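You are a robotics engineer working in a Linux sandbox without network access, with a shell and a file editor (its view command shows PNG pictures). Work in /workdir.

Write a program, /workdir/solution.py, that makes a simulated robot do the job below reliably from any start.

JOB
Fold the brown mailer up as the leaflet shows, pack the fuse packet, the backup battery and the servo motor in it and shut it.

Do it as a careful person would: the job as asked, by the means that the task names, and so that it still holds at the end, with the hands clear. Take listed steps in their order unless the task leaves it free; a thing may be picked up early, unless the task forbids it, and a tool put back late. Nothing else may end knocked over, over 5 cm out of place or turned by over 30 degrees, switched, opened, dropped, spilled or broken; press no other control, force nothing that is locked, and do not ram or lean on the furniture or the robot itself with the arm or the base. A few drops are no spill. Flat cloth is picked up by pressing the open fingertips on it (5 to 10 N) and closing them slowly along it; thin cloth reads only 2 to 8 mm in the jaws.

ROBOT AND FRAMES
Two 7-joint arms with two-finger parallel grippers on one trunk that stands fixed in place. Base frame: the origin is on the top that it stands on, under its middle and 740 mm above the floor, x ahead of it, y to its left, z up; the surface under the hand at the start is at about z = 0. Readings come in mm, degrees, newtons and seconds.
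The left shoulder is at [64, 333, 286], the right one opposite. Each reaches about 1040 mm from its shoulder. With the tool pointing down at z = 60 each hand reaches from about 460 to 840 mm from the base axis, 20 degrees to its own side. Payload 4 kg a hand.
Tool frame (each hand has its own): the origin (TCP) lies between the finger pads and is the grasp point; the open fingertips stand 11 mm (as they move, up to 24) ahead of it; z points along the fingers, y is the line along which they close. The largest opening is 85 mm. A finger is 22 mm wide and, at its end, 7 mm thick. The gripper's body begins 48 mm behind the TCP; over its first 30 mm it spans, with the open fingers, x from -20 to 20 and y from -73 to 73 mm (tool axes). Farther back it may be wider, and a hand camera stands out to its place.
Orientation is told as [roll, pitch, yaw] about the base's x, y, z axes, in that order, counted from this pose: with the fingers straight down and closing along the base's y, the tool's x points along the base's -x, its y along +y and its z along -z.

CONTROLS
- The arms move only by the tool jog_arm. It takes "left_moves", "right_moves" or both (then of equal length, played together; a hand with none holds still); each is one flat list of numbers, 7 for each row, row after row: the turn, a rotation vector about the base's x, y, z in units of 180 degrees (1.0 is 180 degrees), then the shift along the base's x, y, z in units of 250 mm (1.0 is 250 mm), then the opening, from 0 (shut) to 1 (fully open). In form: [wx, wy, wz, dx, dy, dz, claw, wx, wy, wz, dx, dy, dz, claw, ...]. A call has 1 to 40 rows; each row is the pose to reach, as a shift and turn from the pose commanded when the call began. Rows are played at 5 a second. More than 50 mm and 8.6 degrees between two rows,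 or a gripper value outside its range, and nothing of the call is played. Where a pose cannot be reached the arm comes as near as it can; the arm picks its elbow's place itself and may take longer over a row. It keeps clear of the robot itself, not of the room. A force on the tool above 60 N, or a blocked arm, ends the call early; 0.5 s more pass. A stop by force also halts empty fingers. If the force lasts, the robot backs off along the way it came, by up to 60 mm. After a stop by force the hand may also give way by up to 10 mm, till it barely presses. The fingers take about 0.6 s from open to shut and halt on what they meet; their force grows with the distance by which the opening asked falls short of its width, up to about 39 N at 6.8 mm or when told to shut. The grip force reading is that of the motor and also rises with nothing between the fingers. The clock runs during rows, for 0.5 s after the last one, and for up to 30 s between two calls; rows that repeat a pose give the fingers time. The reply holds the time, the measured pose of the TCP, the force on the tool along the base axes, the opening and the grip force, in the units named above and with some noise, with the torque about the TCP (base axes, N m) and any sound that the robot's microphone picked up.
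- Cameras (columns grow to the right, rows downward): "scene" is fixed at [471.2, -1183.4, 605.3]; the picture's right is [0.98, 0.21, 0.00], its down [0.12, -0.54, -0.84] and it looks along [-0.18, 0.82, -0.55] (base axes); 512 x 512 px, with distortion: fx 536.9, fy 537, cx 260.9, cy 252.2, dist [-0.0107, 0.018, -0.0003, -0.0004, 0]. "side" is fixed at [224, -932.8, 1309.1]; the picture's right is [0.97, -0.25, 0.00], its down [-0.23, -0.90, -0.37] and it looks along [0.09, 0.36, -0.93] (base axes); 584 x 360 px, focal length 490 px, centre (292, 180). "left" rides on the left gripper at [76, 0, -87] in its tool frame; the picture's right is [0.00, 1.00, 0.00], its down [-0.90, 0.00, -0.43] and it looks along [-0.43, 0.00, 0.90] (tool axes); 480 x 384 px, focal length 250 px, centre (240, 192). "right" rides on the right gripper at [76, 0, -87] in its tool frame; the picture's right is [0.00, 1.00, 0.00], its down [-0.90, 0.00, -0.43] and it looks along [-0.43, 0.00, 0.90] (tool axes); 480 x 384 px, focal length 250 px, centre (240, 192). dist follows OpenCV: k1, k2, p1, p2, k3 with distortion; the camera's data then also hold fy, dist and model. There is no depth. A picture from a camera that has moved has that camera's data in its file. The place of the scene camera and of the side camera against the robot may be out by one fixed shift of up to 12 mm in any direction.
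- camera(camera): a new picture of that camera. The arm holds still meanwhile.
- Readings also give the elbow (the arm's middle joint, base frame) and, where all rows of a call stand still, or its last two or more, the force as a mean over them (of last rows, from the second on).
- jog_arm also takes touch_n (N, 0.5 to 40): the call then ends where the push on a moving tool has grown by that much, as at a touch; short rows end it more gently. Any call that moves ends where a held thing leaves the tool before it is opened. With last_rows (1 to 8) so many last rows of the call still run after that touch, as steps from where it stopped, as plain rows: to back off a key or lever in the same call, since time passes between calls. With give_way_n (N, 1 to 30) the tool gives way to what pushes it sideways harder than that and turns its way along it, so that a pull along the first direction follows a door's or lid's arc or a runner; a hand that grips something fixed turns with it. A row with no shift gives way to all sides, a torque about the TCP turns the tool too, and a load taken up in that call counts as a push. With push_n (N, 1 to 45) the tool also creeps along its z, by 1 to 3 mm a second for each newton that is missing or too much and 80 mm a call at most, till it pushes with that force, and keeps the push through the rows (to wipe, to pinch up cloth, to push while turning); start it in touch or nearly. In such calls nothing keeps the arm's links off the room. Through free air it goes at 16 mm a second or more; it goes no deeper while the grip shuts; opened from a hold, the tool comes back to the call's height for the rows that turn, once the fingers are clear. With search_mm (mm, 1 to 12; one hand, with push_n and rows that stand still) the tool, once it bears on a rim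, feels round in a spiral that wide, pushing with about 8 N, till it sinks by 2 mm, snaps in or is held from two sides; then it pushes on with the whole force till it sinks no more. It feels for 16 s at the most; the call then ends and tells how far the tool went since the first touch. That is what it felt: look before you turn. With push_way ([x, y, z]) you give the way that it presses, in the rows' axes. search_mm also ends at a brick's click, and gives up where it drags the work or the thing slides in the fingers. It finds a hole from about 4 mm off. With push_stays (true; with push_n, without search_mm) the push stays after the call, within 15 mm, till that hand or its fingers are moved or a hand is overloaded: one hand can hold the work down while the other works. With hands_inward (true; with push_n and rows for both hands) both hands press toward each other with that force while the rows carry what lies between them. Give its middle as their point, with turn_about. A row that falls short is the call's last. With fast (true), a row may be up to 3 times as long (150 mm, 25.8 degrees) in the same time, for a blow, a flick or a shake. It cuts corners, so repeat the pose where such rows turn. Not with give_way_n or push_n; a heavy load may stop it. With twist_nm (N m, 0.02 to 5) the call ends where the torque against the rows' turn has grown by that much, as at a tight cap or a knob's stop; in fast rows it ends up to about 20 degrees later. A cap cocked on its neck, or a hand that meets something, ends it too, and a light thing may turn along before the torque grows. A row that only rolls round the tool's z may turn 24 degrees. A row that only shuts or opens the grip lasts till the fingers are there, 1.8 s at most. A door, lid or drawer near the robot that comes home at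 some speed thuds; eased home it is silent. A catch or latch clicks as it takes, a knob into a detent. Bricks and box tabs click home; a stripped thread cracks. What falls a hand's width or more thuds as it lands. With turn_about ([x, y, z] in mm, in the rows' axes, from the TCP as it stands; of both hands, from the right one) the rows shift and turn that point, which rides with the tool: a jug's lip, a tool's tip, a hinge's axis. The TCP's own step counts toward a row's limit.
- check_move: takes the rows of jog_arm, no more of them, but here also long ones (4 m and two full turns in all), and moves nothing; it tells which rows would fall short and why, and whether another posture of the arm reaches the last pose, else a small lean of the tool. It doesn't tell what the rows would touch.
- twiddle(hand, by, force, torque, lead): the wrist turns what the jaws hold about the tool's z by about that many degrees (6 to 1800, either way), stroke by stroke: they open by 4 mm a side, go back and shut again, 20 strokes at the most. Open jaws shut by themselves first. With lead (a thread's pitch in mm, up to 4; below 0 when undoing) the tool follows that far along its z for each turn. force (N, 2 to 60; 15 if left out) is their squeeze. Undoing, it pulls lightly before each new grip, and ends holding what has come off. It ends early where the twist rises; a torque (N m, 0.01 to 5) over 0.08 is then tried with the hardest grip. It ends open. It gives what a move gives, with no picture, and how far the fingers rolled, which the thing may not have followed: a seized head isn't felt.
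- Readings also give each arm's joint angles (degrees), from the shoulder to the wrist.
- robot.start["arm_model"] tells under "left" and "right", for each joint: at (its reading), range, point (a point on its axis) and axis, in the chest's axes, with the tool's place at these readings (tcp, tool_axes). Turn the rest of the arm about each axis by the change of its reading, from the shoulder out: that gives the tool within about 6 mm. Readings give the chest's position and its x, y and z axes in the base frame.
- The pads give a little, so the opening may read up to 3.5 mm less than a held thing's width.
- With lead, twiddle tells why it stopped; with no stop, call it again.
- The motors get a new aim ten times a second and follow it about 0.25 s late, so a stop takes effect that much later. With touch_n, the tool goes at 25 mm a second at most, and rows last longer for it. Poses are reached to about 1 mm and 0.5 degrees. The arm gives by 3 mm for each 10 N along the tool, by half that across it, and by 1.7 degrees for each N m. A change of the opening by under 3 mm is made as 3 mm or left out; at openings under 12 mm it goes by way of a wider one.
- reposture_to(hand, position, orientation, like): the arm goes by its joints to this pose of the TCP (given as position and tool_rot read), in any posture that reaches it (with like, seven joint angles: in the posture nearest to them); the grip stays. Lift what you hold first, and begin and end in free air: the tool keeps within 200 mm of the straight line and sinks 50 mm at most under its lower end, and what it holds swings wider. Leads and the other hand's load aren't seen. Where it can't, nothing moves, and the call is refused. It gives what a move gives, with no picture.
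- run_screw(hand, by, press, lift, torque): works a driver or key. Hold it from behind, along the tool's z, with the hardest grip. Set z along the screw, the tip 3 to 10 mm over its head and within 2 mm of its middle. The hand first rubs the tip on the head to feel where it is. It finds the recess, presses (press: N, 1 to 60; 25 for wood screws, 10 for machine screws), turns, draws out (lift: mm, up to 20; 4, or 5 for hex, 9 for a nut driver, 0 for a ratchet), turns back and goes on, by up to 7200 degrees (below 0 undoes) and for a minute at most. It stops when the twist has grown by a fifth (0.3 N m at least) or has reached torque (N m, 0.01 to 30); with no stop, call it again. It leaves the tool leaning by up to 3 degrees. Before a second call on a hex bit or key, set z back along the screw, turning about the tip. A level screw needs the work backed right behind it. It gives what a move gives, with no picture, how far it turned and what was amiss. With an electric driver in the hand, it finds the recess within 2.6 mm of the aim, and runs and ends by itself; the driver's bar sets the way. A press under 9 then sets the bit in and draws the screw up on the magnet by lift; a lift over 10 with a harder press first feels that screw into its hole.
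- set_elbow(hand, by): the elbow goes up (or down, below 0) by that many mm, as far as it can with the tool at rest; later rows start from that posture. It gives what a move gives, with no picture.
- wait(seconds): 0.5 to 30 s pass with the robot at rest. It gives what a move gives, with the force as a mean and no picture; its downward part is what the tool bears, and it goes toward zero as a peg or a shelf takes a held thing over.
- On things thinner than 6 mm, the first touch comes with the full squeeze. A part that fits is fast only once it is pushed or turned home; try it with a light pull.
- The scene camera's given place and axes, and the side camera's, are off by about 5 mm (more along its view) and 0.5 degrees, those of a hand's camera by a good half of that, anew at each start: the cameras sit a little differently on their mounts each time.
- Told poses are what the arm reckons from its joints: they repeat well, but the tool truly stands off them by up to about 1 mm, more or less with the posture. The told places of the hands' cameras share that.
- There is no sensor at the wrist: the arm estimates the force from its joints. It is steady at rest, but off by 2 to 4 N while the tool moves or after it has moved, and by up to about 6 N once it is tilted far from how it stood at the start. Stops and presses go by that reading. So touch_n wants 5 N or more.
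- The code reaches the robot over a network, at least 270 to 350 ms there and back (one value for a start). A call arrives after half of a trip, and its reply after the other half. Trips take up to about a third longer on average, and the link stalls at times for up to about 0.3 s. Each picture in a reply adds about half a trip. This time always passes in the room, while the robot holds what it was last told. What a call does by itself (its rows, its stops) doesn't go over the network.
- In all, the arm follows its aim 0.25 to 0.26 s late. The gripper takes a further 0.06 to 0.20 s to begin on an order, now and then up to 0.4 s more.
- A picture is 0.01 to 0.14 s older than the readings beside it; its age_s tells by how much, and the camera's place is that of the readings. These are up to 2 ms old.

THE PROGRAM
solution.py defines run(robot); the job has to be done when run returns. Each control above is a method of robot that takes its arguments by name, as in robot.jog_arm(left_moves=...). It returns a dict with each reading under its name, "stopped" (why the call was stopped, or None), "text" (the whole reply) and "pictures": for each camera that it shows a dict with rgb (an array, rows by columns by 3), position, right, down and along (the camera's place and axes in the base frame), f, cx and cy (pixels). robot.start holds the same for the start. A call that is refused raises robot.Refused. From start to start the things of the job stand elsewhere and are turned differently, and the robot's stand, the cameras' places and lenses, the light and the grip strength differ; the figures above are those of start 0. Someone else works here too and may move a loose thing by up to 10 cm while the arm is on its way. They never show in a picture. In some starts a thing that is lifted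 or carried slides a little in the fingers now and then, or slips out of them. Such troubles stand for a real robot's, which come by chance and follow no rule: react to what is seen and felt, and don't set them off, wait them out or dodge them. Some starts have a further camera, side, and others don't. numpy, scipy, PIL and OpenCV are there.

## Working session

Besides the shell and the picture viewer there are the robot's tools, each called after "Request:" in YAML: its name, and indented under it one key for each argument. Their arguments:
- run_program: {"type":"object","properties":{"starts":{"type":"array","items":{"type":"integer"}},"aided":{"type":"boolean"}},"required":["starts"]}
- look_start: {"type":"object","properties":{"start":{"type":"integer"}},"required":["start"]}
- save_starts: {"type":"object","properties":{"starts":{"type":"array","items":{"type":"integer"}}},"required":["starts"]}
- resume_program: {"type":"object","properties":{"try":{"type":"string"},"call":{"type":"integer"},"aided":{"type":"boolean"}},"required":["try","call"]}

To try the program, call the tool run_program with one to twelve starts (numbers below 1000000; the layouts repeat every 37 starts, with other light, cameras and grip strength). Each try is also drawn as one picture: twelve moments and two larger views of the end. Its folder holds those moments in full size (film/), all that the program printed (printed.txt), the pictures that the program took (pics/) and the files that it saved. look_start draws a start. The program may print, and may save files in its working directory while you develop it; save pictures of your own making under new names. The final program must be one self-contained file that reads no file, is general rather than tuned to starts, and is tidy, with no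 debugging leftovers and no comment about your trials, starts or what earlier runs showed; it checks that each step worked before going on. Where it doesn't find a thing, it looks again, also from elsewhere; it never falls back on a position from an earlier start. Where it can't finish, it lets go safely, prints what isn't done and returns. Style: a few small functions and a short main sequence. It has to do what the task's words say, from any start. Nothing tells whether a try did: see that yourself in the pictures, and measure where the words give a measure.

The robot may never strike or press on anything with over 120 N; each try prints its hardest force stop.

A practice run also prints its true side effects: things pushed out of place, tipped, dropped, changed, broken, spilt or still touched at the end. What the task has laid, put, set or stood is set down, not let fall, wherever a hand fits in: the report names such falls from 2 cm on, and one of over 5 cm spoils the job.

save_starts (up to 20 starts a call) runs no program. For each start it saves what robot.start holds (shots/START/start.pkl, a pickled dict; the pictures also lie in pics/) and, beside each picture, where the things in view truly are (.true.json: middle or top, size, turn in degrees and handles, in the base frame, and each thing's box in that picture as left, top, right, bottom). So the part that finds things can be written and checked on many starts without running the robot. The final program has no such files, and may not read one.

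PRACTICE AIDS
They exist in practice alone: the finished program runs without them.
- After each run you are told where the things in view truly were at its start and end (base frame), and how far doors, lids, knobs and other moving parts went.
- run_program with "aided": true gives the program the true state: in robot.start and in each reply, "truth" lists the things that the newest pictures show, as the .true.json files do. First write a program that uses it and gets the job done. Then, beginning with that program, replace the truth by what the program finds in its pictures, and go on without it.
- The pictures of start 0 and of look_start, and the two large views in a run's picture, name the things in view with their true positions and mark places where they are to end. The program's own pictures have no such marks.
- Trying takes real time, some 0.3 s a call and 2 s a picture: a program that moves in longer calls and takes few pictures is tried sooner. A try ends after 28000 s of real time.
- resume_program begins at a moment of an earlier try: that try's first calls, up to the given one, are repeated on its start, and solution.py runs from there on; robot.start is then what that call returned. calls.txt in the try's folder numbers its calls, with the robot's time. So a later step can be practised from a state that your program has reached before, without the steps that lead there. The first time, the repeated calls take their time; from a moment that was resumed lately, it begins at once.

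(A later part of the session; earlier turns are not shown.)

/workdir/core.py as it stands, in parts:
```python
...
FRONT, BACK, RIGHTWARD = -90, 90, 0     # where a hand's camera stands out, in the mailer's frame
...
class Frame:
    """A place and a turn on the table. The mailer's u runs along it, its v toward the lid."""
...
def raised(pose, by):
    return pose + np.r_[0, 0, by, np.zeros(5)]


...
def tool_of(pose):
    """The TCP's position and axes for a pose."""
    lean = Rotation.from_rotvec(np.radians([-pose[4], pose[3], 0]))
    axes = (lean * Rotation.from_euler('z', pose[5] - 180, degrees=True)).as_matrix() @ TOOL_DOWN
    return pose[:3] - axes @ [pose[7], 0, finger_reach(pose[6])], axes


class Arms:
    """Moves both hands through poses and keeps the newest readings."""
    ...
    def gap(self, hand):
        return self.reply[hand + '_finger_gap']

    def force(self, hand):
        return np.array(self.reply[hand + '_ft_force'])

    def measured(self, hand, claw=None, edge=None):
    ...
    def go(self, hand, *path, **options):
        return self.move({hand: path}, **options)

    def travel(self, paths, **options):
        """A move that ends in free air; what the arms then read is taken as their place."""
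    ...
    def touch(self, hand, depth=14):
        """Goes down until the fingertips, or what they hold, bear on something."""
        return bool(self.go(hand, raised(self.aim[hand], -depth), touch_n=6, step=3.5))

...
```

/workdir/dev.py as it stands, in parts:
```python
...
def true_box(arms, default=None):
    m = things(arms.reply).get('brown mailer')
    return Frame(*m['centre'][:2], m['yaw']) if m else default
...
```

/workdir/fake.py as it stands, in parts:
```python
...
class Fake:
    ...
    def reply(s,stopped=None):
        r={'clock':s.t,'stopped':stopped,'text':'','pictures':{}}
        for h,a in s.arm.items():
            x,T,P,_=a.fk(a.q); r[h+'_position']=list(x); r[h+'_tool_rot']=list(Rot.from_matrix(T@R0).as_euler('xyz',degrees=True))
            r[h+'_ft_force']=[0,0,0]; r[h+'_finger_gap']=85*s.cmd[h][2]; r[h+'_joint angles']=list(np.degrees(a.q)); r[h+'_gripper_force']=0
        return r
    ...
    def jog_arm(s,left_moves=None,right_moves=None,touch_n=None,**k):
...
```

```bash
cd /workdir; ls; cat core.py
```

```text
core.py
dev.py
e1.py
e2.py
e3.py
fake.py
geo.py
lib.py
mont.py
pics
runs
seq.py
shots
solution.py
start0
tab.py
tryfake.py
v
vis.py
import numpy as np
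import cv2
from scipy.optimize import least_squares
from scipy.spatial.transform import Rotation

BASES = {'left': np.array([60., 330.]), 'right': np.array([60., -330.])}
TOOL_DOWN = np.diag([-1., 1., -1.])
FRONT, BACK, RIGHTWARD = -90, 90, 0     # where a hand's camera stands out, in the mailer's frame


class Unfinished(Exception):
    """A step could not be done."""


def spin(degrees):
    c, s = np.cos(np.radians(degrees)), np.sin(np.radians(degrees))
    return np.array([[c, -s], [s, c]])


def wrap(degrees, span=360):
    return (degrees + span / 2) % span - span / 2


class Frame:
    """A place and a turn on the table. The mailer's u runs along it, its v toward the lid."""

    def __init__(self, x, y, yaw):
        self.xy, self.yaw = np.array([x, y], float), float(yaw)

    def world(self, points):
        points = np.array(points, float)
        points[..., :2] = points[..., :2] @ spin(self.yaw).T + self.xy
        return points

    def local(self, points):
        points = np.array(points, float)
        points[..., :2] = (points[..., :2] - self.xy) @ spin(self.yaw)
        return points

    def pose(self, at, lean=(0, 0), camera=FRONT, claw=0., edge=0.):
        """A hand's pose: fingertips, lean of the wrist, heading of the camera, opening, and
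        which place across the fingers' width is meant."""
        return np.r_[self.world(at), spin(self.yaw) @ lean, self.yaw + camera, claw, edge]


def raised(pose, by):
    return pose + np.r_[0, 0, by, np.zeros(5)]


def with_claw(pose, claw):
    return np.r_[pose[:6], claw, pose[7]]


def finger_reach(claw):
    return 24 - 13 * claw ** 2.2


def tool_of(pose):
    """The TCP's position and axes for a pose."""
    lean = Rotation.from_rotvec(np.radians([-pose[4], pose[3], 0]))
    axes = (lean * Rotation.from_euler('z', pose[5] - 180, degrees=True)).as_matrix() @ TOOL_DOWN
    return pose[:3] - axes @ [pose[7], 0, finger_reach(pose[6])], axes


class Arms:
    """Moves both hands through poses and keeps the newest readings."""

    def __init__(self, robot):
        self.robot, self.reply = robot, robot.start
        self.aim = {hand: self.measured(hand, min(1., self.gap(hand) / 85), 0.) for hand in BASES}

    def gap(self, hand):
        return self.reply[hand + '_finger_gap']

    def force(self, hand):
        return np.array(self.reply[hand + '_ft_force'])

    def measured(self, hand, claw=None, edge=None):
        if claw is None:
            claw, edge = self.aim[hand][6:]
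        turn = Rotation.from_euler('xyz', self.reply[hand + '_tool_rot'], degrees=True)
        axes = turn.as_matrix() @ TOOL_DOWN
        up = -axes[:, 2]
        lean = up[:2] / max(np.hypot(*up[:2]), 1e-9) * np.degrees(np.arccos(min(up[2], 1.)))
        upright = Rotation.from_rotvec(np.radians([lean[1], -lean[0], 0])).apply(axes[:, 0])
        tips = self.reply[hand + '_position'] + axes @ [edge, 0, finger_reach(claw)]
        heading = np.degrees(np.arctan2(upright[1], upright[0]))
        return self.unwound(hand, np.r_[tips, lean, heading, claw, edge])

    @staticmethod
    def unwound(hand, pose):
        """The same pose, counted so that the wrist never turns through its stop on the way there."""
        way = pose[:2] + 5 * pose[3:5] - BASES[hand]
        away = np.degrees(np.arctan2(way[1], way[0]))
        return np.r_[pose[:5], away + wrap(pose[5] - away), pose[6:]]

    def rows(self, paths, step, turn):
        rows = {hand: [self.aim[hand]] for hand in paths}
        for i in range(max(map(len, paths.values()))):
            legs = {hand: (rows[hand][-1], self.unwound(hand, path[min(i, len(path) - 1)]))
                    for hand, path in paths.items()}
            count = 1
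            for a, b in legs.values():
                swing = np.hypot(np.linalg.norm(b[3:5] - a[3:5]), b[5] - a[5]) * 1.1
                shift = np.linalg.norm(b[:3] - a[:3]) + abs(b[7] - a[7]) + .3 * swing
                count = max(count, int(np.ceil(shift / step)), int(np.ceil(swing / turn)))
            for hand, (a, b) in legs.items():
                rows[hand] += list(np.linspace(a, b, count + 1)[1:])
        return {hand: poses[1:] for hand, poses in rows.items()}

    def move(self, paths, step=40., turn=8., rest=0, **options):
        """Plays the hands' paths together. Tells why the move stopped, or None."""
        rows = {hand: poses + poses[-1:] * rest for hand, poses in self.rows(paths, step, turn).items()}
        for first in range(0, len(next(iter(rows.values()))), 40):
            moves = {}
            for hand, poses in rows.items():
                place, axes = tool_of(self.aim[hand])
                moves[hand + '_moves'] = flat = []
                for pose in poses[first:first + 40]:
                    p, a = tool_of(pose)
                    row = np.r_[Rotation.from_matrix(a @ axes.T).as_rotvec() / np.pi, (p - place) / 250]
                    flat += [float(x) for x in row] + [float(np.clip(pose[6], 0, 1))]
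                self.aim[hand] = pose
            self.reply = self.robot.jog_arm(**moves, **options)
            stopped = self.reply['stopped']
            for hand in rows:
                if 'push_n' in options or 'touch_n' in options:
                    self.aim[hand] = np.r_[self.aim[hand][:2], self.measured(hand)[2], self.aim[hand][3:]]
                elif stopped:
                    self.aim[hand] = self.measured(hand)
            if stopped:
                return stopped
        return None

    def go(self, hand, *path, **options):
        return self.move({hand: path}, **options)

    def travel(self, paths, **options):
        """A move that ends in free air; what the arms then read is taken as their place."""
        stopped = self.move(paths, **options)
        for hand in paths:
            off = self.measured(hand) - self.aim[hand]
            if np.linalg.norm(off[:3]) > 1.5 or np.linalg.norm(off[3:6]) > 1:
                print('     resync', hand, off.round(1))
                self.aim[hand] = self.measured(hand)
        if stopped:
            raise Unfinished('a hand met something on its way')

    def touch(self, hand, depth=14):
        """Goes down until the fingertips, or what they hold, bear on something."""
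        return bool(self.go(hand, raised(self.aim[hand], -depth), touch_n=6, step=3.5))

    def pin(self, hand, force=25):
        """Presses down on what is under the fingertips until this hand moves again."""
        self.touch(hand)
        self.go(hand, self.aim[hand], rest=4, push_n=force, push_stays=True, push_way=[0, 0, -1])

    def wait(self, seconds):
        self.reply = self.robot.wait(seconds=seconds)

    def look(self, camera):
        self.reply = self.robot.camera(camera=camera)
        return self.reply['pictures'][camera]
```

```bash
cd /workdir; cat dev.py seq.py
```

```text
np.set_printoptions(precision=1, suppress=True, linewidth=200)
def things(reply): return {x['name']: x for x in (reply.get('truth') or [])}
SEEN = {}
def true_box(arms, default=None):
    m = things(arms.reply).get('brown mailer')
    return Frame(*m['centre'][:2], m['yaw']) if m else default
SHORT = lambda n: ''.join(w[0] for w in n.split()).upper() if n.count(' ') > 1 else n.split()[0]
def report(arms, tag, hand=None, box=None):
    T = things(arms.reply); m = T.get('brown mailer', {})
    s = '%s t%.0f %s %s' % (tag, arms.reply['clock'], [int(v) for v in m.get('centre', [])], m.get('yaw'))
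    if m.get('tilt'): s += ' tilt %s' % m['tilt']
    s += ' ' + ' '.join('%s=%.0f' % (SHORT(n[13:]), x['now']) for n, x in sorted(T.items()) if n.startswith('brown mailer ') and abs(x.get('now', 0)) > 1.5)
    if hand:
        F = arms.force(hand); F[:2] = F[:2] @ spin(box.yaw)
        s += ' | %s %s F%s' % (hand[0], box.local(arms.measured(hand)[:3]).round(0).astype(int), F.round(0).astype(int))
        if arms.aim[hand][6] < .3 and arms.gap(hand) > .5: s += ' gap %s' % arms.gap(hand)
    extra = [l for l in arms.reply['text'].split('\n') if not l.startswith(('clock', 'left', 'right', 'chest', 'stopped in row')) and l]
    print(s, *[e[:150] for e in extra])
P1 = Frame(280, -435, -62)
P2 = Frame(345, -385, -55)
def drag(arms, box, goal, at):
    p = box.pose((*at, 11), claw=1.)
    arms.travel({'right': [raised(p, 200), p]}); arms.touch('right')
    arms.go('right', arms.aim['right'], rest=2, push_n=12)
    arms.go('right', goal.pose((*at, arms.aim['right'][2]), claw=1.), push_n=12, step=12, turn=4)
    arms.travel({'right': [raised(arms.aim['right'], 60)]})
def chain(lengths, angles):
    a = np.radians(np.cumsum(angles)); return np.dot(lengths, np.cos(a)), np.dot(lengths, np.sin(a))
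def raise_back(arms, box):
    L = box.pose((-180, 5, 18), (-33, 0), RIGHTWARD, .8)
    def at(s, z, lean=0): return box.pose((25, 57.5 + s, z), (0, lean), BACK, edge=-11)
    def go(tag, *path, **k): arms.go('right', *path, **k); report(arms, tag, 'right', box)
    arms.travel({'left': [raised(L, 150), L], 'right': [raised(at(235, 7), 120), at(235, 7)]})
    arms.pin('left'); arms.touch('right'); z0 = arms.aim['right'][2]; report(arms, 'touch', 'right', box)
    go('edge', at(225.5, z0), step=3, rest=1)
    go('tuck', *[at(174.6 + 51 * np.cos(a), z0 + 51 * np.sin(a)) for a in np.radians(np.arange(3, 25, 3))])
    def natural(b):
        s, z = chain([63, 111.6, 52], [b, .8 * b, 24 + .1 * b]); return at(s, z - 2 - b * .15)
    go('b20', *[natural(b) for b in np.arange(1.5, 20, 2)])
    go('b40', *[natural(b) for b in np.arange(22, 41, 3)]); arms.look('scene')
    go('b90', at(58, 150, 12), at(50, 100, 22), at(36, 60, 28), at(22, 44, 28), at(1.5, 44, 20), step=15, turn=4)
    go('over', *[at(44 * np.cos(a) + 1.5 * np.sin(a), 1.5 + 44 * np.sin(a) - 1.5 * np.cos(a), 20) for a in np.radians(np.arange(100, 141, 10))]); arms.look('scene')
    arms.wait(8); report(arms, 'dwell')
    go('free', at(-5, 46, 25), at(30, 50, 25), at(90, 90, 20), step=15)
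    arms.travel({'left': [raised(arms.aim['left'], 40), raised(arms.aim['left'], 200)], 'right': [at(100, 180, 10), at(100, 280, 0)]}); arms.look('scene'); report(arms, 'back done')
def raise_front(arms, box):
    L = box.pose((35, 15, 16), (-35, 0))
    def at(s, z, lean=0): return box.pose((70, -57.5 - s, z), (0, -lean), FRONT, edge=-11)
    def go(tag, *path, **k): arms.go('right', *path, **k); report(arms, tag, 'right', box)
    arms.travel({'right': [raised(at(68, 7), 120), at(68, 7)], 'left': [box.pose((-100, -10, 150), (-35, 0)), L]})
    arms.pin('left'); arms.touch('right'); z0 = arms.aim['right'][2]; report(arms, 'touch', 'right', box)
    go('edge', at(58, z0), step=3, rest=1)
    def arc(d):
        a = np.radians(d); r = np.interp(d, [0, 25, 45, 70, 90], [58, 58, 60, 56, 48])
        return at(r * np.cos(a) + 1.5 * np.sin(a), z0 + r * np.sin(a) - np.interp(d, [0, 25, 45, 90], [0, 1, 5, 0]), np.interp(d, [45, 90], [0, 15]))
    go('f30', *[arc(d) for d in np.arange(3, 31, 3)])
    go('f60', *[arc(d) for d in np.arange(35, 61, 5)])
    go('f140', *[arc(d) for d in np.arange(70, 141, 10)]); arms.look('scene')
    arms.wait(8); report(arms, 'dwell')
    go('free', arc(115), arc(90), at(30, 50, 15), at(50, 90, 15), step=15)
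def run(robot):
    arms = Arms(robot); box = true_box(arms)
    arms.travel({'left': [P1.pose((-330, 30, 300), (-20, 0), RIGHTWARD, 1.)], 'right': [box.pose((40, 20, 300), claw=1.)]})
    drag(arms, box, P1, (40, 20)); arms.look('scene'); report(arms, 'dragged')
    raise_back(arms, true_box(arms, P1))
    box = true_box(arms, P1)
    arms.travel({'right': [box.pose((60, -30, 290))]})
    drag(arms, box, P2, (45, -5)); arms.look('scene'); report(arms, 'dragged')
    raise_front(arms, true_box(arms, P2)); arms.look('scene'); report(arms, 'end')
```

Request:
run_program:
  starts: [33]
  aided: true

```text
start 33: the program crashed; ended at 13 s after 6 calls; force stops 0; side effects: none; picture: runs/010_start33/film.png
truly, at the start (base frame, mm): brown mailer middle [318.0, -444.0, 2.0], turned -69.0 degrees; fuse packet middle [503.0, -657.0, 9.0], turned -113.0 degrees; brown mailer inside top [322.0, -442.0, 3.0], turned -69.0 degrees; backup battery middle [641.0, -555.0, 9.0], turned -105.0 degrees; servo motor middle [449.0, -722.0, 9.0], turned 118.0 degrees; leaflet middle [607.0, -165.0, 133.0], turned -42.0 degrees; brown mailer right back ear middle [443.0, -526.0, 2.0], turned to 0.0 degrees (shut 90.0, open 0.0); brown mailer right lid wing middle [523.0, -485.0, 2.0], turned to 0.0 degrees (shut 90.0, open 0.0); brown mailer right outer wall middle [364.0, -565.0, 2.0], turned to -0.0 degrees (shut 90.0, open 0.0); brown mailer back wall middle [402.0, -412.0, 2.0], turned to -0.0 degrees (shut 90.0, open 0.0); brown mailer right wall top middle [376.0, -598.0, 2.0], turned to 0.0 degrees (shut 90.0, open 0.0); brown mailer lid middle [484.0, -382.0, 2.0], turned to -0.0 degrees (shut 90.0, open 0.0); brown mailer right inner wall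 middle [388.0, -630.0, 2.0], turned to 0.0 degrees (shut 90.0, open 0.0); brown mailer right front ear middle [278.0, -587.0, 2.0], turned to -0.0 degrees (shut 90.0, open 0.0); brown mailer tuck flap middle [562.0, -352.0, 2.0], turned to -0.0 degrees (shut 90.0, open 0.0); brown mailer front wall middle [235.0, -475.0, 2.0], turned to 0.0 degrees (shut 90.0, open 0.0)
truly, at the end (base frame, mm): brown mailer middle [296.0, -438.0, 2.0], turned -68.0 degrees; fuse packet middle [503.0, -657.0, 9.0], turned -113.0 degrees; brown mailer inside top [300.0, -437.0, 3.0], turned -68.0 degrees; backup battery middle [641.0, -555.0, 9.0], turned -105.0 degrees; servo motor middle [449.0, -722.0, 9.0], turned 118.0 degrees; brown mailer back wall middle [379.0, -405.0, 2.0], turned to 0.0 degrees (shut 90.0, open 0.0); brown mailer right outer wall middle [345.0, -559.0, 2.0], turned to 0.0 degrees (shut 90.0, open 0.0); brown mailer front wall middle [214.0, -472.0, 2.0], turned to 0.1 degrees (shut 90.0, open 0.0); brown mailer right back ear middle [423.0, -517.0, 2.0], turned to 0.0 degrees (shut 90.0, open 0.0); brown mailer right front ear middle [260.0, -583.0, 2.0], turned to 0.0 degrees (shut 90.0, open 0.0); brown mailer right wall top middle [358.0, -591.0, 2.0], turned to -0.0 degrees (shut 90.0, open 0.0); brown mailer left outer wall middle [248.0, -318.0, 2.0], turned to 0.0 degrees (shut 90.0, open 0.0); brown mailer left back ear middle [333.0, -294.0, 2.0], turned to 0.0 degrees (shut 90.0, open 0.0); brown mailer lid middle [460.0, -373.0, 2.0], turned to -0.0 degrees (shut 90.0, open 0.0); brown mailer right inner wall middle [371.0, -623.0, 2.0], turned to -0.0 degrees (shut 90.0, open 0.0); brown mailer left front ear middle [170.0, -359.0, 2.0],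 turned to 0.0 degrees (shut 90.0, open 0.0)
truly, parts that move: brown mailer right back ear turns from 90 (shut) to 0 (open) degrees: 0 at the start, 0 to 0 on the way, 0 at the end; brown mailer right lid wing turns from 90 (shut) to 0 (open) degrees: 0 at the start, 0 to 0 on the way, 0 at the end; brown mailer right outer wall turns from 90 (shut) to 0 (open) degrees: -0 at the start, -0 to -0 on the way, 0 at the end; brown mailer back wall turns from 90 (shut) to 0 (open) degrees: -0 at the start, -0 to -0 on the way, 0 at the end; brown mailer right wall top turns from 90 (shut) to 0 (open) degrees: 0 at the start, 0 to 0 on the way, -0 at the end; brown mailer lid turns from 90 (shut) to 0 (open) degrees: -0 at the start, -0 to -0 on the way, -0 at the end; brown mailer right inner wall turns from 90 (shut) to 0 (open) degrees: 0 at the start, 0 to 0 on the way, -0 at the end; brown mailer right front ear turns from 90 (shut) to 0 (open) degrees: -0 at the start, -0 to -0 on the way, 0 at the end
Traceback (most recent call last):
  File "solution.py", line 227, in run
    drag(arms, box, P1, (40, 20)); arms.look('scene'); report(arms, 'dragged')
    ~~~~^^^^^^^^^^^^^^^^^^^^^^^^^
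  File "solution.py", line 189, in drag
    arms.travel({'right': [raised(arms.aim['right'], 60)]})
    ~~~~~~~~~~~^^^^^^^^^^^^^^^^^^^^^^^^^^^^^^^^^^^^^^^^^^^^
  File "solution.py", line 147, in travel
    raise Unfinished('a hand met something on its way')
<run_path>.Unfinished: a hand met something on its way
```

```bash
cd /workdir; cat runs/010_start33/calls.txt; cat runs/010_start33/printed.txt | head; ls runs/010_start33
```

```text
1 4.2 s jog_arm
2 6.8 s jog_arm
3 8.6 s jog_arm
4 10.1 s jog_arm
5 11.8 s jog_arm
6 13.2 s jog_arm
Traceback (most recent call last):
  File "solution.py", line 227, in run
    drag(arms, box, P1, (40, 20)); arms.look('scene'); report(arms, 'dragged')
    ~~~~^^^^^^^^^^^^^^^^^^^^^^^^^
  File "solution.py", line 189, in drag
    arms.travel({'right': [raised(arms.aim['right'], 60)]})
calls.txt
film
film.png
pics
printed.txt
solution.py
```

```bash
cd /workdir; cat >> dev.py <<'EOF'
class Logged:
    def __init__(s, r): s.r = r; s.start = r.start; s.Refused = r.Refused; s.n = 0; s.verbose = False
    def __getattr__(s, name):
        f = getattr(s.r, name)
        def call(**k):
            rep = f(**k); s.n += 1
            extra = [l for l in rep['text'].split('\n') if l and not l.startswith(('clock', 'left_', 'right_', 'chest', 'left ', 'right '))]
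            if s.verbose: print('   #%d %s' % (s.n, name), {a: b for a, b in k.items() if 'moves' not in a}, rep['text'].replace('\n', ' | '))
            elif (extra or rep['stopped']) and not ('touch_n' in k and rep['stopped']) and name != 'camera': print('   #%d %s' % (s.n, name), rep['stopped'], [e[:200] for e in extra])
            return rep
        return call
EOF
sed -i 's/^    arms = Arms(robot); box = true_box(arms)/    robot = Logged(robot); robot.verbose = True; arms = Arms(robot); box = true_box(arms)/' seq.py
cat core.py dev.py seq.py > solution.py
```

```text
(no output)
```

Request:
run_program:
  starts: [33]
  aided: true

```text
start 33: the program crashed; ended at 13 s after 6 calls; force stops 0; side effects: none; picture: runs/011_start33/film.png
truly, at the start (base frame, mm): brown mailer middle [318.0, -444.0, 2.0], turned -69.0 degrees; fuse packet middle [503.0, -657.0, 9.0], turned -113.0 degrees; brown mailer inside top [322.0, -442.0, 3.0], turned -69.0 degrees; backup battery middle [641.0, -555.0, 9.0], turned -105.0 degrees; servo motor middle [449.0, -722.0, 9.0], turned 118.0 degrees; leaflet middle [607.0, -165.0, 133.0], turned -42.0 degrees; brown mailer right back ear middle [443.0, -526.0, 2.0], turned to 0.0 degrees (shut 90.0, open 0.0); brown mailer right lid wing middle [523.0, -485.0, 2.0], turned to 0.0 degrees (shut 90.0, open 0.0); brown mailer right outer wall middle [364.0, -565.0, 2.0], turned to -0.0 degrees (shut 90.0, open 0.0); brown mailer back wall middle [402.0, -412.0, 2.0], turned to -0.0 degrees (shut 90.0, open 0.0); brown mailer right wall top middle [376.0, -598.0, 2.0], turned to 0.0 degrees (shut 90.0, open 0.0); brown mailer lid middle [484.0, -382.0, 2.0], turned to -0.0 degrees (shut 90.0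, open 0.0); brown mailer right inner wall middle [388.0, -630.0, 2.0], turned to 0.0 degrees (shut 90.0, open 0.0); brown mailer right front ear middle [278.0, -587.0, 2.0], turned to -0.0 degrees (shut 90.0, open 0.0); brown mailer tuck flap middle [562.0, -352.0, 2.0], turned to -0.0 degrees (shut 90.0, open 0.0); brown mailer front wall middle [235.0, -475.0, 2.0], turned to 0.0 degrees (shut 90.0, open 0.0)
truly, at the end (base frame, mm): brown mailer middle [298.0, -440.0, 2.0], turned -68.0 degrees; fuse packet middle [503.0, -657.0, 9.0], turned -113.0 degrees; brown mailer inside top [301.0, -438.0, 3.0], turned -68.0 degrees; backup battery middle [641.0, -555.0, 9.0], turned -105.0 degrees; servo motor middle [449.0, -722.0, 9.0], turned 118.0 degrees; brown mailer back wall middle [380.0, -407.0, 2.0], turned to 0.0 degrees (shut 90.0, open 0.0); brown mailer front wall middle [215.0, -473.0, 2.0], turned to 0.1 degrees (shut 90.0, open 0.0); brown mailer right outer wall middle [346.0, -561.0, 2.0], turned to 0.1 degrees (shut 90.0, open 0.0); brown mailer right back ear middle [424.0, -519.0, 2.0], turned to 0.0 degrees (shut 90.0, open 0.0); brown mailer right front ear middle [261.0, -584.0, 2.0], turned to 0.0 degrees (shut 90.0, open 0.0); brown mailer right wall top middle [359.0, -593.0, 2.0], turned to -0.0 degrees (shut 90.0, open 0.0); brown mailer left outer wall middle [249.0, -319.0, 2.0], turned to -0.0 degrees (shut 90.0, open 0.0); brown mailer left back ear middle [334.0, -295.0, 2.0], turned to 0.2 degrees (shut 90.0, open 0.0); brown mailer lid middle [462.0, -374.0, 2.0], turned to -0.0 degrees (shut 90.0, open 0.0); brown mailer right inner wall middle [372.0, -625.0, 2.0], turned to -0.0 degrees (shut 90.0, open 0.0); brown mailer left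 front ear middle [172.0, -361.0, 2.0], turned to 0.0 degrees (shut 90.0, open 0.0)
truly, parts that move: brown mailer right back ear turns from 90 (shut) to 0 (open) degrees: 0 at the start, 0 to 0 on the way, 0 at the end; brown mailer right lid wing turns from 90 (shut) to 0 (open) degrees: 0 at the start, 0 to 0 on the way, 0 at the end; brown mailer right outer wall turns from 90 (shut) to 0 (open) degrees: -0 at the start, -0 to 0.1 on the way, 0.1 at the end; brown mailer back wall turns from 90 (shut) to 0 (open) degrees: -0 at the start, -0 to -0 on the way, 0 at the end; brown mailer right wall top turns from 90 (shut) to 0 (open) degrees: 0 at the start, 0 to 0 on the way, -0 at the end; brown mailer lid turns from 90 (shut) to 0 (open) degrees: -0 at the start, -0 to -0 on the way, -0 at the end; brown mailer right inner wall turns from 90 (shut) to 0 (open) degrees: 0 at the start, 0 to 0 on the way, -0 at the end; brown mailer right front ear turns from 90 (shut) to 0 (open) degrees: -0 at the start, -0 to -0 on the way, 0 at the end
-0.0002], [-0.0002, 0.0002, 1.0]]
   #5 jog_arm {'push_n': 12} clock: 11.9 | left_position: [149.9, -126.0, 310.5] | left_tool_rot: [0.1, 19.9, 118.2] | left_ft_force: [1.5, 2.3, -1.3] | left_wrist_torque: [-0.17, 0.1, 0.04] | left_finger_gap: 85.2 | left_gripper_force: 0.1 | left_joint angles: [98.8, 9.1, 18.1, 99.8, 4.6, 52.8, -21.7] | left_elbow: [55.0, 262.2, 701.0] | right_position: [320.3, -462.8, 12.8] | right_tool_rot: [-0.8, -0.2, 28.3] | right_ft_force: [5.6, -1.8, 11.2] | right_wrist_torque: [-0.02, 0.07, 0.2] | right_finger_gap: 86.4 | right_gripper_force: 3.8 | right_joint angles: [-19.5, 34.6, 10.0, 136.7, -33.3, 9.9, -91.1] | right_elbow: [284.2, -414.9, 631.9] | right joints allow a turn about the tool's z of: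 [130.0, -360.0] | chest position: [0.2, 0.1, 285.8] | chest axes: [[1.0, 0.0, 0.0001], [0.0, 1.0, -0.0002], [-0.0001, 0.0002, 1.0]]
   #6 jog_arm {} clock: 13.0 | left_position: [149.9, -126.2, 310.4] | left_tool_rot: [0.0, 19.8, 118.2] | left_ft_force: [1.3, 2.0, -1.6] | left_wrist_torque: [-0.16, 0.09, 0.06] | left_finger_gap: 85.2 | left_gripper_force: 0.1 | left_joint angles: [98.8, 9.1, 18.1, 99.7, 4.6, 52.9, -21.7] | left_elbow: [54.9, 260.9, 700.9] | right_position: [316.2, -460.2, 62.4] | right_tool_rot: [0.1, -0.2, 28.0] | right_ft_force: [1.2, -1.0, -0.4] | right_wrist_torque: [0.18, 0.26, -0.12] | right_finger_gap: 85.2 | right_gripper_force: 0.0 | right_joint angles: [-9.8, 25.9, 22.8, 135.3, -26.6, 22.7, -96.6] | right_elbow: [242.2, -367.8, 662.9] | right joints allow a turn about the tool's z of: [130.0, -360.0] | chest position: [0.2, 0.1, 285.8] | chest axes: [[1.0, 0.0, 0.0], [0.0, 1.0, 0.0], [0.0, 0.0, 1.0]] | stopped in row 2 (right hand): the held thing left the tool; the commanded pose is now the measured one
Traceback (most recent call last):
  File "solution.py", line 238, in run
    drag(arms, box, P1, (40, 20)); arms.look('scene'); report(arms, 'dragged')
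    ~~~~^^^^^^^^^^^^^^^^^^^^^^^^^
  File "solution.py", line 200, in drag
    arms.travel({'right': [raised(arms.aim['right'], 60)]})
    ~~~~~~~~~~~^^^^^^^^^^^^^^^^^^^^^^^^^^^^^^^^^^^^^^^^^^^^
  File "solution.py", line 147, in travel
    raise Unfinished('a hand met something on its way')
<run_path>.Unfinished: a hand met something on its way
```

```bash
cd /workdir; python3 - <<'EOF'
import re
s=open('core.py').read()
old=s[s.index("    def move(self, paths"):s.index("    def go(self")]
new='''    def play(self, rows, **options):
        moves = {}
        for hand, poses in rows.items():
            place, axes = tool_of(self.aim[hand])
            moves[hand + '_moves'] = flat = []
            for pose in poses:
                p, a = tool_of(pose)
                row = np.r_[Rotation.from_matrix(a @ axes.T).as_rotvec() / np.pi, (p - place) / 250]
                flat += [float(x) for x in row] + [float(np.clip(pose[6], 0, 1))]
            self.aim[hand] = pose
        self.reply = self.robot.jog_arm(**moves, **options)
        for hand in rows:
            if 'push_n' in options or 'touch_n' in options:
                self.aim[hand] = np.r_[self.aim[hand][:2], self.measured(hand)[2], self.aim[hand][3:]]
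            elif self.reply['stopped']:
                self.aim[hand] = self.measured(hand)
        return self.reply['stopped']

    def move(self, paths, step=40., turn=8., rest=0, **options):
        """Plays the hands' paths together. Tells why the move stopped, or None.
        Card that comes off the fingers, or a load that slips, doesn't end the move."""
        rows = {hand: poses + poses[-1:] * rest for hand, poses in self.rows(paths, step, turn).items()}
        while all(rows.values()):
            stopped = self.play({hand: poses[:40] for hand, poses in rows.items()}, **options)
            if stopped and 'left the tool' not in self.reply['text']:
                return stopped
            if stopped:
                row = int(re.search(r'stopped in row (\\d+)', self.reply['text'])[1])
                rows = self.rows({hand: poses[row - 1:] for hand, poses in rows.items()}, step, turn)
            else:
                rows = {hand: poses[40:] for hand, poses in rows.items()}
        return None

'''
s=s.replace(old,new).replace("import numpy as np\n","import re\n\nimport numpy as np\n",1)
open('core.py','w').write(s)
EOF
cat > seq1.py <<'EOF'
def drag(arms, box, goal, at, force=15, step=12, turn=3, cam=RIGHTWARD):
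    p = box.pose((*at, 11), camera=cam, claw=1.)
    arms.travel({'right': [raised(p, 40), p]}); arms.touch('right')
    arms.go('right', arms.aim['right'], rest=3, push_n=force)
    z = arms.aim['right'][2]
    n = int(abs(goal.yaw - box.yaw) // 3) + 1
    path = [Frame(*(box.xy + (goal.xy - box.xy) * t), box.yaw + (goal.yaw - box.yaw) * t).pose((*at, z), camera=cam, claw=1.) for t in np.linspace(0, 1, n + 1)[1:]]
    arms.go('right', *path, push_n=force, step=step, turn=turn)
    F = arms.force('right')
    arms.travel({'right': [raised(arms.aim['right'], 30)]})
    now = true_box(arms)
    print(at, force, step, 'asked', (goal.xy - box.xy).round(0), goal.yaw - box.yaw, 'left over', (goal.xy - now.xy).round(1), round(goal.yaw - now.yaw, 1), 'F', F - arms.force('right'))
def run(robot):
    robot = Logged(robot); arms = Arms(robot); box = true_box(arms)
    arms.travel({'left': [P1.pose((-330, 30, 300), (-20, 0), RIGHTWARD, 1.)], 'right': [box.pose((164, 0, 200), camera=RIGHTWARD, claw=1.)]})
    def d(dx, dy, dyaw, at, **k):
        b = true_box(arms); drag(arms, b, Frame(b.xy[0] + dx, b.xy[1] + dy, b.yaw + dyaw), at, **k)
    d(-40, 20, 0, (164.5, 0))
    d(0, 0, -20, (164.5, 0))
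    d(0, 0, 20, (164.5, 0), force=30)
    d(0, 0, -20, (164.5, 0), force=8)
    d(20, 0, 20, (164.5, 0), step=25, turn=6)
    d(-30, 0, 0, (40, 0))
    d(30, 0, 0, (40, 0), force=6, step=6)
P1 = Frame(280, -435, -62)
EOF
cat core.py dev.py seq1.py > solution.py
```

```text
(no output)
```

Request:
run_program:
  starts: [33]
  aided: true

```text
start 33: the program ran to its end; ended at 73 s after 42 calls; force stops 0; side effects: none; picture: runs/012_start33/film.png
truly, at the start (base frame, mm): brown mailer middle [318.0, -444.0, 2.0], turned -69.0 degrees; fuse packet middle [503.0, -657.0, 9.0], turned -113.0 degrees; brown mailer inside top [322.0, -442.0, 3.0], turned -69.0 degrees; backup battery middle [641.0, -555.0, 9.0], turned -105.0 degrees; servo motor middle [449.0, -722.0, 9.0], turned 118.0 degrees; leaflet middle [607.0, -165.0, 133.0], turned -42.0 degrees; brown mailer right back ear middle [443.0, -526.0, 2.0], turned to 0.0 degrees (shut 90.0, open 0.0); brown mailer right lid wing middle [523.0, -485.0, 2.0], turned to 0.0 degrees (shut 90.0, open 0.0); brown mailer right outer wall middle [364.0, -565.0, 2.0], turned to -0.0 degrees (shut 90.0, open 0.0); brown mailer back wall middle [402.0, -412.0, 2.0], turned to -0.0 degrees (shut 90.0, open 0.0); brown mailer right wall top middle [376.0, -598.0, 2.0], turned to 0.0 degrees (shut 90.0, open 0.0); brown mailer lid middle [484.0, -382.0, 2.0], turned to -0.0 degrees (shut 90.0, open 0.0); brown mailer right inner wall middle [388.0, -630.0, 2.0], turned to 0.0 degrees (shut 90.0, open 0.0); brown mailer right front ear middle [278.0, -587.0, 2.0], turned to -0.0 degrees (shut 90.0, open 0.0); brown mailer tuck flap middle [562.0, -352.0, 2.0], turned to -0.0 degrees (shut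 90.0, open 0.0); brown mailer front wall middle [235.0, -475.0, 2.0], turned to 0.0 degrees (shut 90.0, open 0.0)
truly, at the end (base frame, mm): brown mailer middle [301.0, -433.0, 2.0], turned -69.0 degrees; fuse packet middle [503.0, -657.0, 9.0], turned -113.0 degrees; brown mailer inside top [305.0, -431.0, 3.0], turned -69.0 degrees; backup battery middle [641.0, -555.0, 9.0], turned -105.0 degrees; servo motor middle [449.0, -722.0, 9.0], turned 118.0 degrees; brown mailer right outer wall middle [349.0, -554.0, 2.0], turned to 0.0 degrees (shut 90.0, open 0.0); brown mailer back wall middle [384.0, -400.0, 2.0], turned to -0.0 degrees (shut 90.0, open 0.0); brown mailer right back ear middle [427.0, -513.0, 2.0], turned to 0.1 degrees (shut 90.0, open 0.0); brown mailer front wall middle [218.0, -465.0, 2.0], turned to 0.2 degrees (shut 90.0, open 0.0); brown mailer right wall top middle [361.0, -586.0, 2.0], turned to 0.0 degrees (shut 90.0, open 0.0); brown mailer right front ear middle [264.0, -577.0, 2.0], turned to 0.1 degrees (shut 90.0, open 0.0); brown mailer right inner wall middle [374.0, -618.0, 2.0], turned to -0.0 degrees (shut 90.0, open 0.0); brown mailer lid middle [465.0, -368.0, 2.0], turned to 0.0 degrees (shut 90.0, open 0.0); brown mailer right lid wing middle [506.0, -471.0, 2.0], turned to 0.2 degrees (shut 90.0, open 0.0); brown mailer left outer wall middle [254.0, -312.0, 2.0], turned to -0.0 degrees (shut 90.0, open 0.0); brown mailer left back ear middle [339.0, -288.0, 2.0], turned to 0.0 degrees (shut 90.0, open 0.0)
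truly, parts that move: brown mailer right back ear turns from 90 (shut) to 0 (open) degrees: 0 at the start, 0 to 0.1 on the way, 0.1 at the end; brown mailer right lid wing turns from 90 (shut) to 0 (open) degrees: 0 at the start, 0 to 0.2 on the way, 0.2 at the end; brown mailer right outer wall turns from 90 (shut) to 0 (open) degrees: -0 at the start, -0.1 to 0.1 on the way, 0 at the end; brown mailer back wall turns from 90 (shut) to 0 (open) degrees: -0 at the start, -0 to -0 on the way, -0 at the end; brown mailer right wall top turns from 90 (shut) to 0 (open) degrees: 0 at the start, -0.1 to 0.3 on the way, 0 at the end; brown mailer lid turns from 90 (shut) to 0 (open) degrees: -0 at the start, -0 to -0 on the way, 0 at the end; brown mailer right inner wall turns from 90 (shut) to 0 (open) degrees: 0 at the start, -0.2 to 0.1 on the way, -0 at the end; brown mailer right front ear turns from 90 (shut) to 0 (open) degrees: -0 at the start, -0.1 to 0.2 on the way, 0.1 at the end
   #6 jog_arm stopped in row 1 (right hand): the held thing left the tool; the commanded pose is now the measured one ['stopped in row 1 (right hand): the held thing left the tool; the commanded pose is now the measured one']
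(164.5, 0) 15 12 asked [-40.  20.] 0.0 left over [-17.   0.] 3.0 F [ 5.2 -3.7 14.2]
   #12 jog_arm stopped in row 1 (right hand): the held thing left the tool; the commanded pose is now the measured one ['stopped in row 1 (right hand): the held thing left the tool; the commanded pose is now the measured one']
(164.5, 0) 15 12 asked [0. 0.] -20.0 left over [3. 2.] -8.0 F [ 5.5  0.3 14.9]
   #18 jog_arm stopped in row 1 (right hand): the held thing left the tool; the commanded pose is now the measured one ['stopped in row 1 (right hand): the held thing left the tool; the commanded pose is now the measured one']
(164.5, 0) 30 12 asked [0. 0.] 20.0 left over [-1.  2.] 6.0 F [-12.9  -2.   31. ]
   #24 jog_arm stopped in row 1 (right hand): the held thing left the tool; the commanded pose is now the measured one ['stopped in row 1 (right hand): the held thing left the tool; the commanded pose is now the measured one']
(164.5, 0) 8 12 asked [0. 0.] -20.0 left over [5. 2.] -9.0 F [ 3.8 -0.2  9.2]
   #30 jog_arm stopped in row 1 (right hand): the held thing left the tool; the commanded pose is now the measured one ['stopped in row 1 (right hand): the held thing left the tool; the commanded pose is now the measured one']
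(164.5, 0) 15 25 asked [20.  0.] 20.0 left over [3. 2.] 7.0 F [-7.3 -1.2 18.2]
   #36 jog_arm stopped in row 1 (right hand): the held thing left the tool; the commanded pose is now the measured one ['stopped in row 1 (right hand): the held thing left the tool; the commanded pose is now the measured one']
(40, 0) 15 12 asked [-30.   0.] 0.0 left over [-13.   0.] 1.0 F [ 7.1 -0.9 15.6]
(40, 0) 6 6 asked [30.  0.] 0.0 left over [17.  1.] 0.0 F [-4.3  0.2  5.9]
```

```bash
cd /workdir; sed -i "s/elif (extra or rep\['stopped'\]) and not/elif (extra or rep['stopped']) and 'left the tool' not in rep['text'] and not/; s/print('   #%d %s' % (s.n, name), rep\['stopped'\], /print('   #%d %s' % (s.n, name), /" dev.py
cat > seq1.py <<'EOF'
def trial(arms, at, way, n, d, force=15, step=12, claw=1., cam=RIGHTWARD, lean=(0, 0), push=True):
    box = true_box(arms)
    p = box.pose((*at, 11), lean, camera=cam, claw=claw)
    arms.travel({'right': [raised(p, 30), p]}); arms.touch('right')
    arms.go('right', arms.aim['right'], rest=3, push_n=force)
    if not push: arms.go('right', raised(arms.aim['right'], 0))
    print(at, way, 'F', force, 'step', step, 'claw', claw, 'lean', lean, 'push', push)
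    h0, b0 = arms.measured('right')[:2], true_box(arms).xy
    for i in range(n):
        q = arms.aim['right'].copy(); q[:2] += np.array(way) * d
        if push: arms.go('right', q, push_n=force, step=step)
        else: arms.go('right', q, step=step)
        print('   hand', (arms.measured('right')[:2] - h0), 'box', true_box(arms).xy - b0, true_box(arms).yaw, arms.force('right'), arms.gap('right'))
    arms.travel({'right': [raised(arms.aim['right'], 30)]})
    print('   after', true_box(arms).xy - b0)
def run(robot):
    robot = Logged(robot); arms = Arms(robot); box = true_box(arms)
    arms.travel({'left': [P1.pose((-330, 30, 300), (-20, 0), RIGHTWARD, 1.)], 'right': [box.pose((60, 0, 200), camera=RIGHTWARD, claw=1.)]})
    v = np.array([.93, .36]); u = np.array([.36, -.93])
    trial(arms, (80, 0), -u, 3, 20)
    trial(arms, (80, 0), v, 2, 20)
    trial(arms, (80, 0), -v, 2, 20, claw=0.)
    trial(arms, (80, 0), u, 2, 20, claw=0., push=False)
    trial(arms, (80, 0), -u, 2, 20, claw=0., lean=(-25, 0), push=False)
    trial(arms, (80, 0), u, 2, 20, claw=.5, lean=(-25, 0), push=False)
P1 = Frame(280, -435, -62)
EOF
cat core.py dev.py seq1.py > solution.py
```

```text
(no output)
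```

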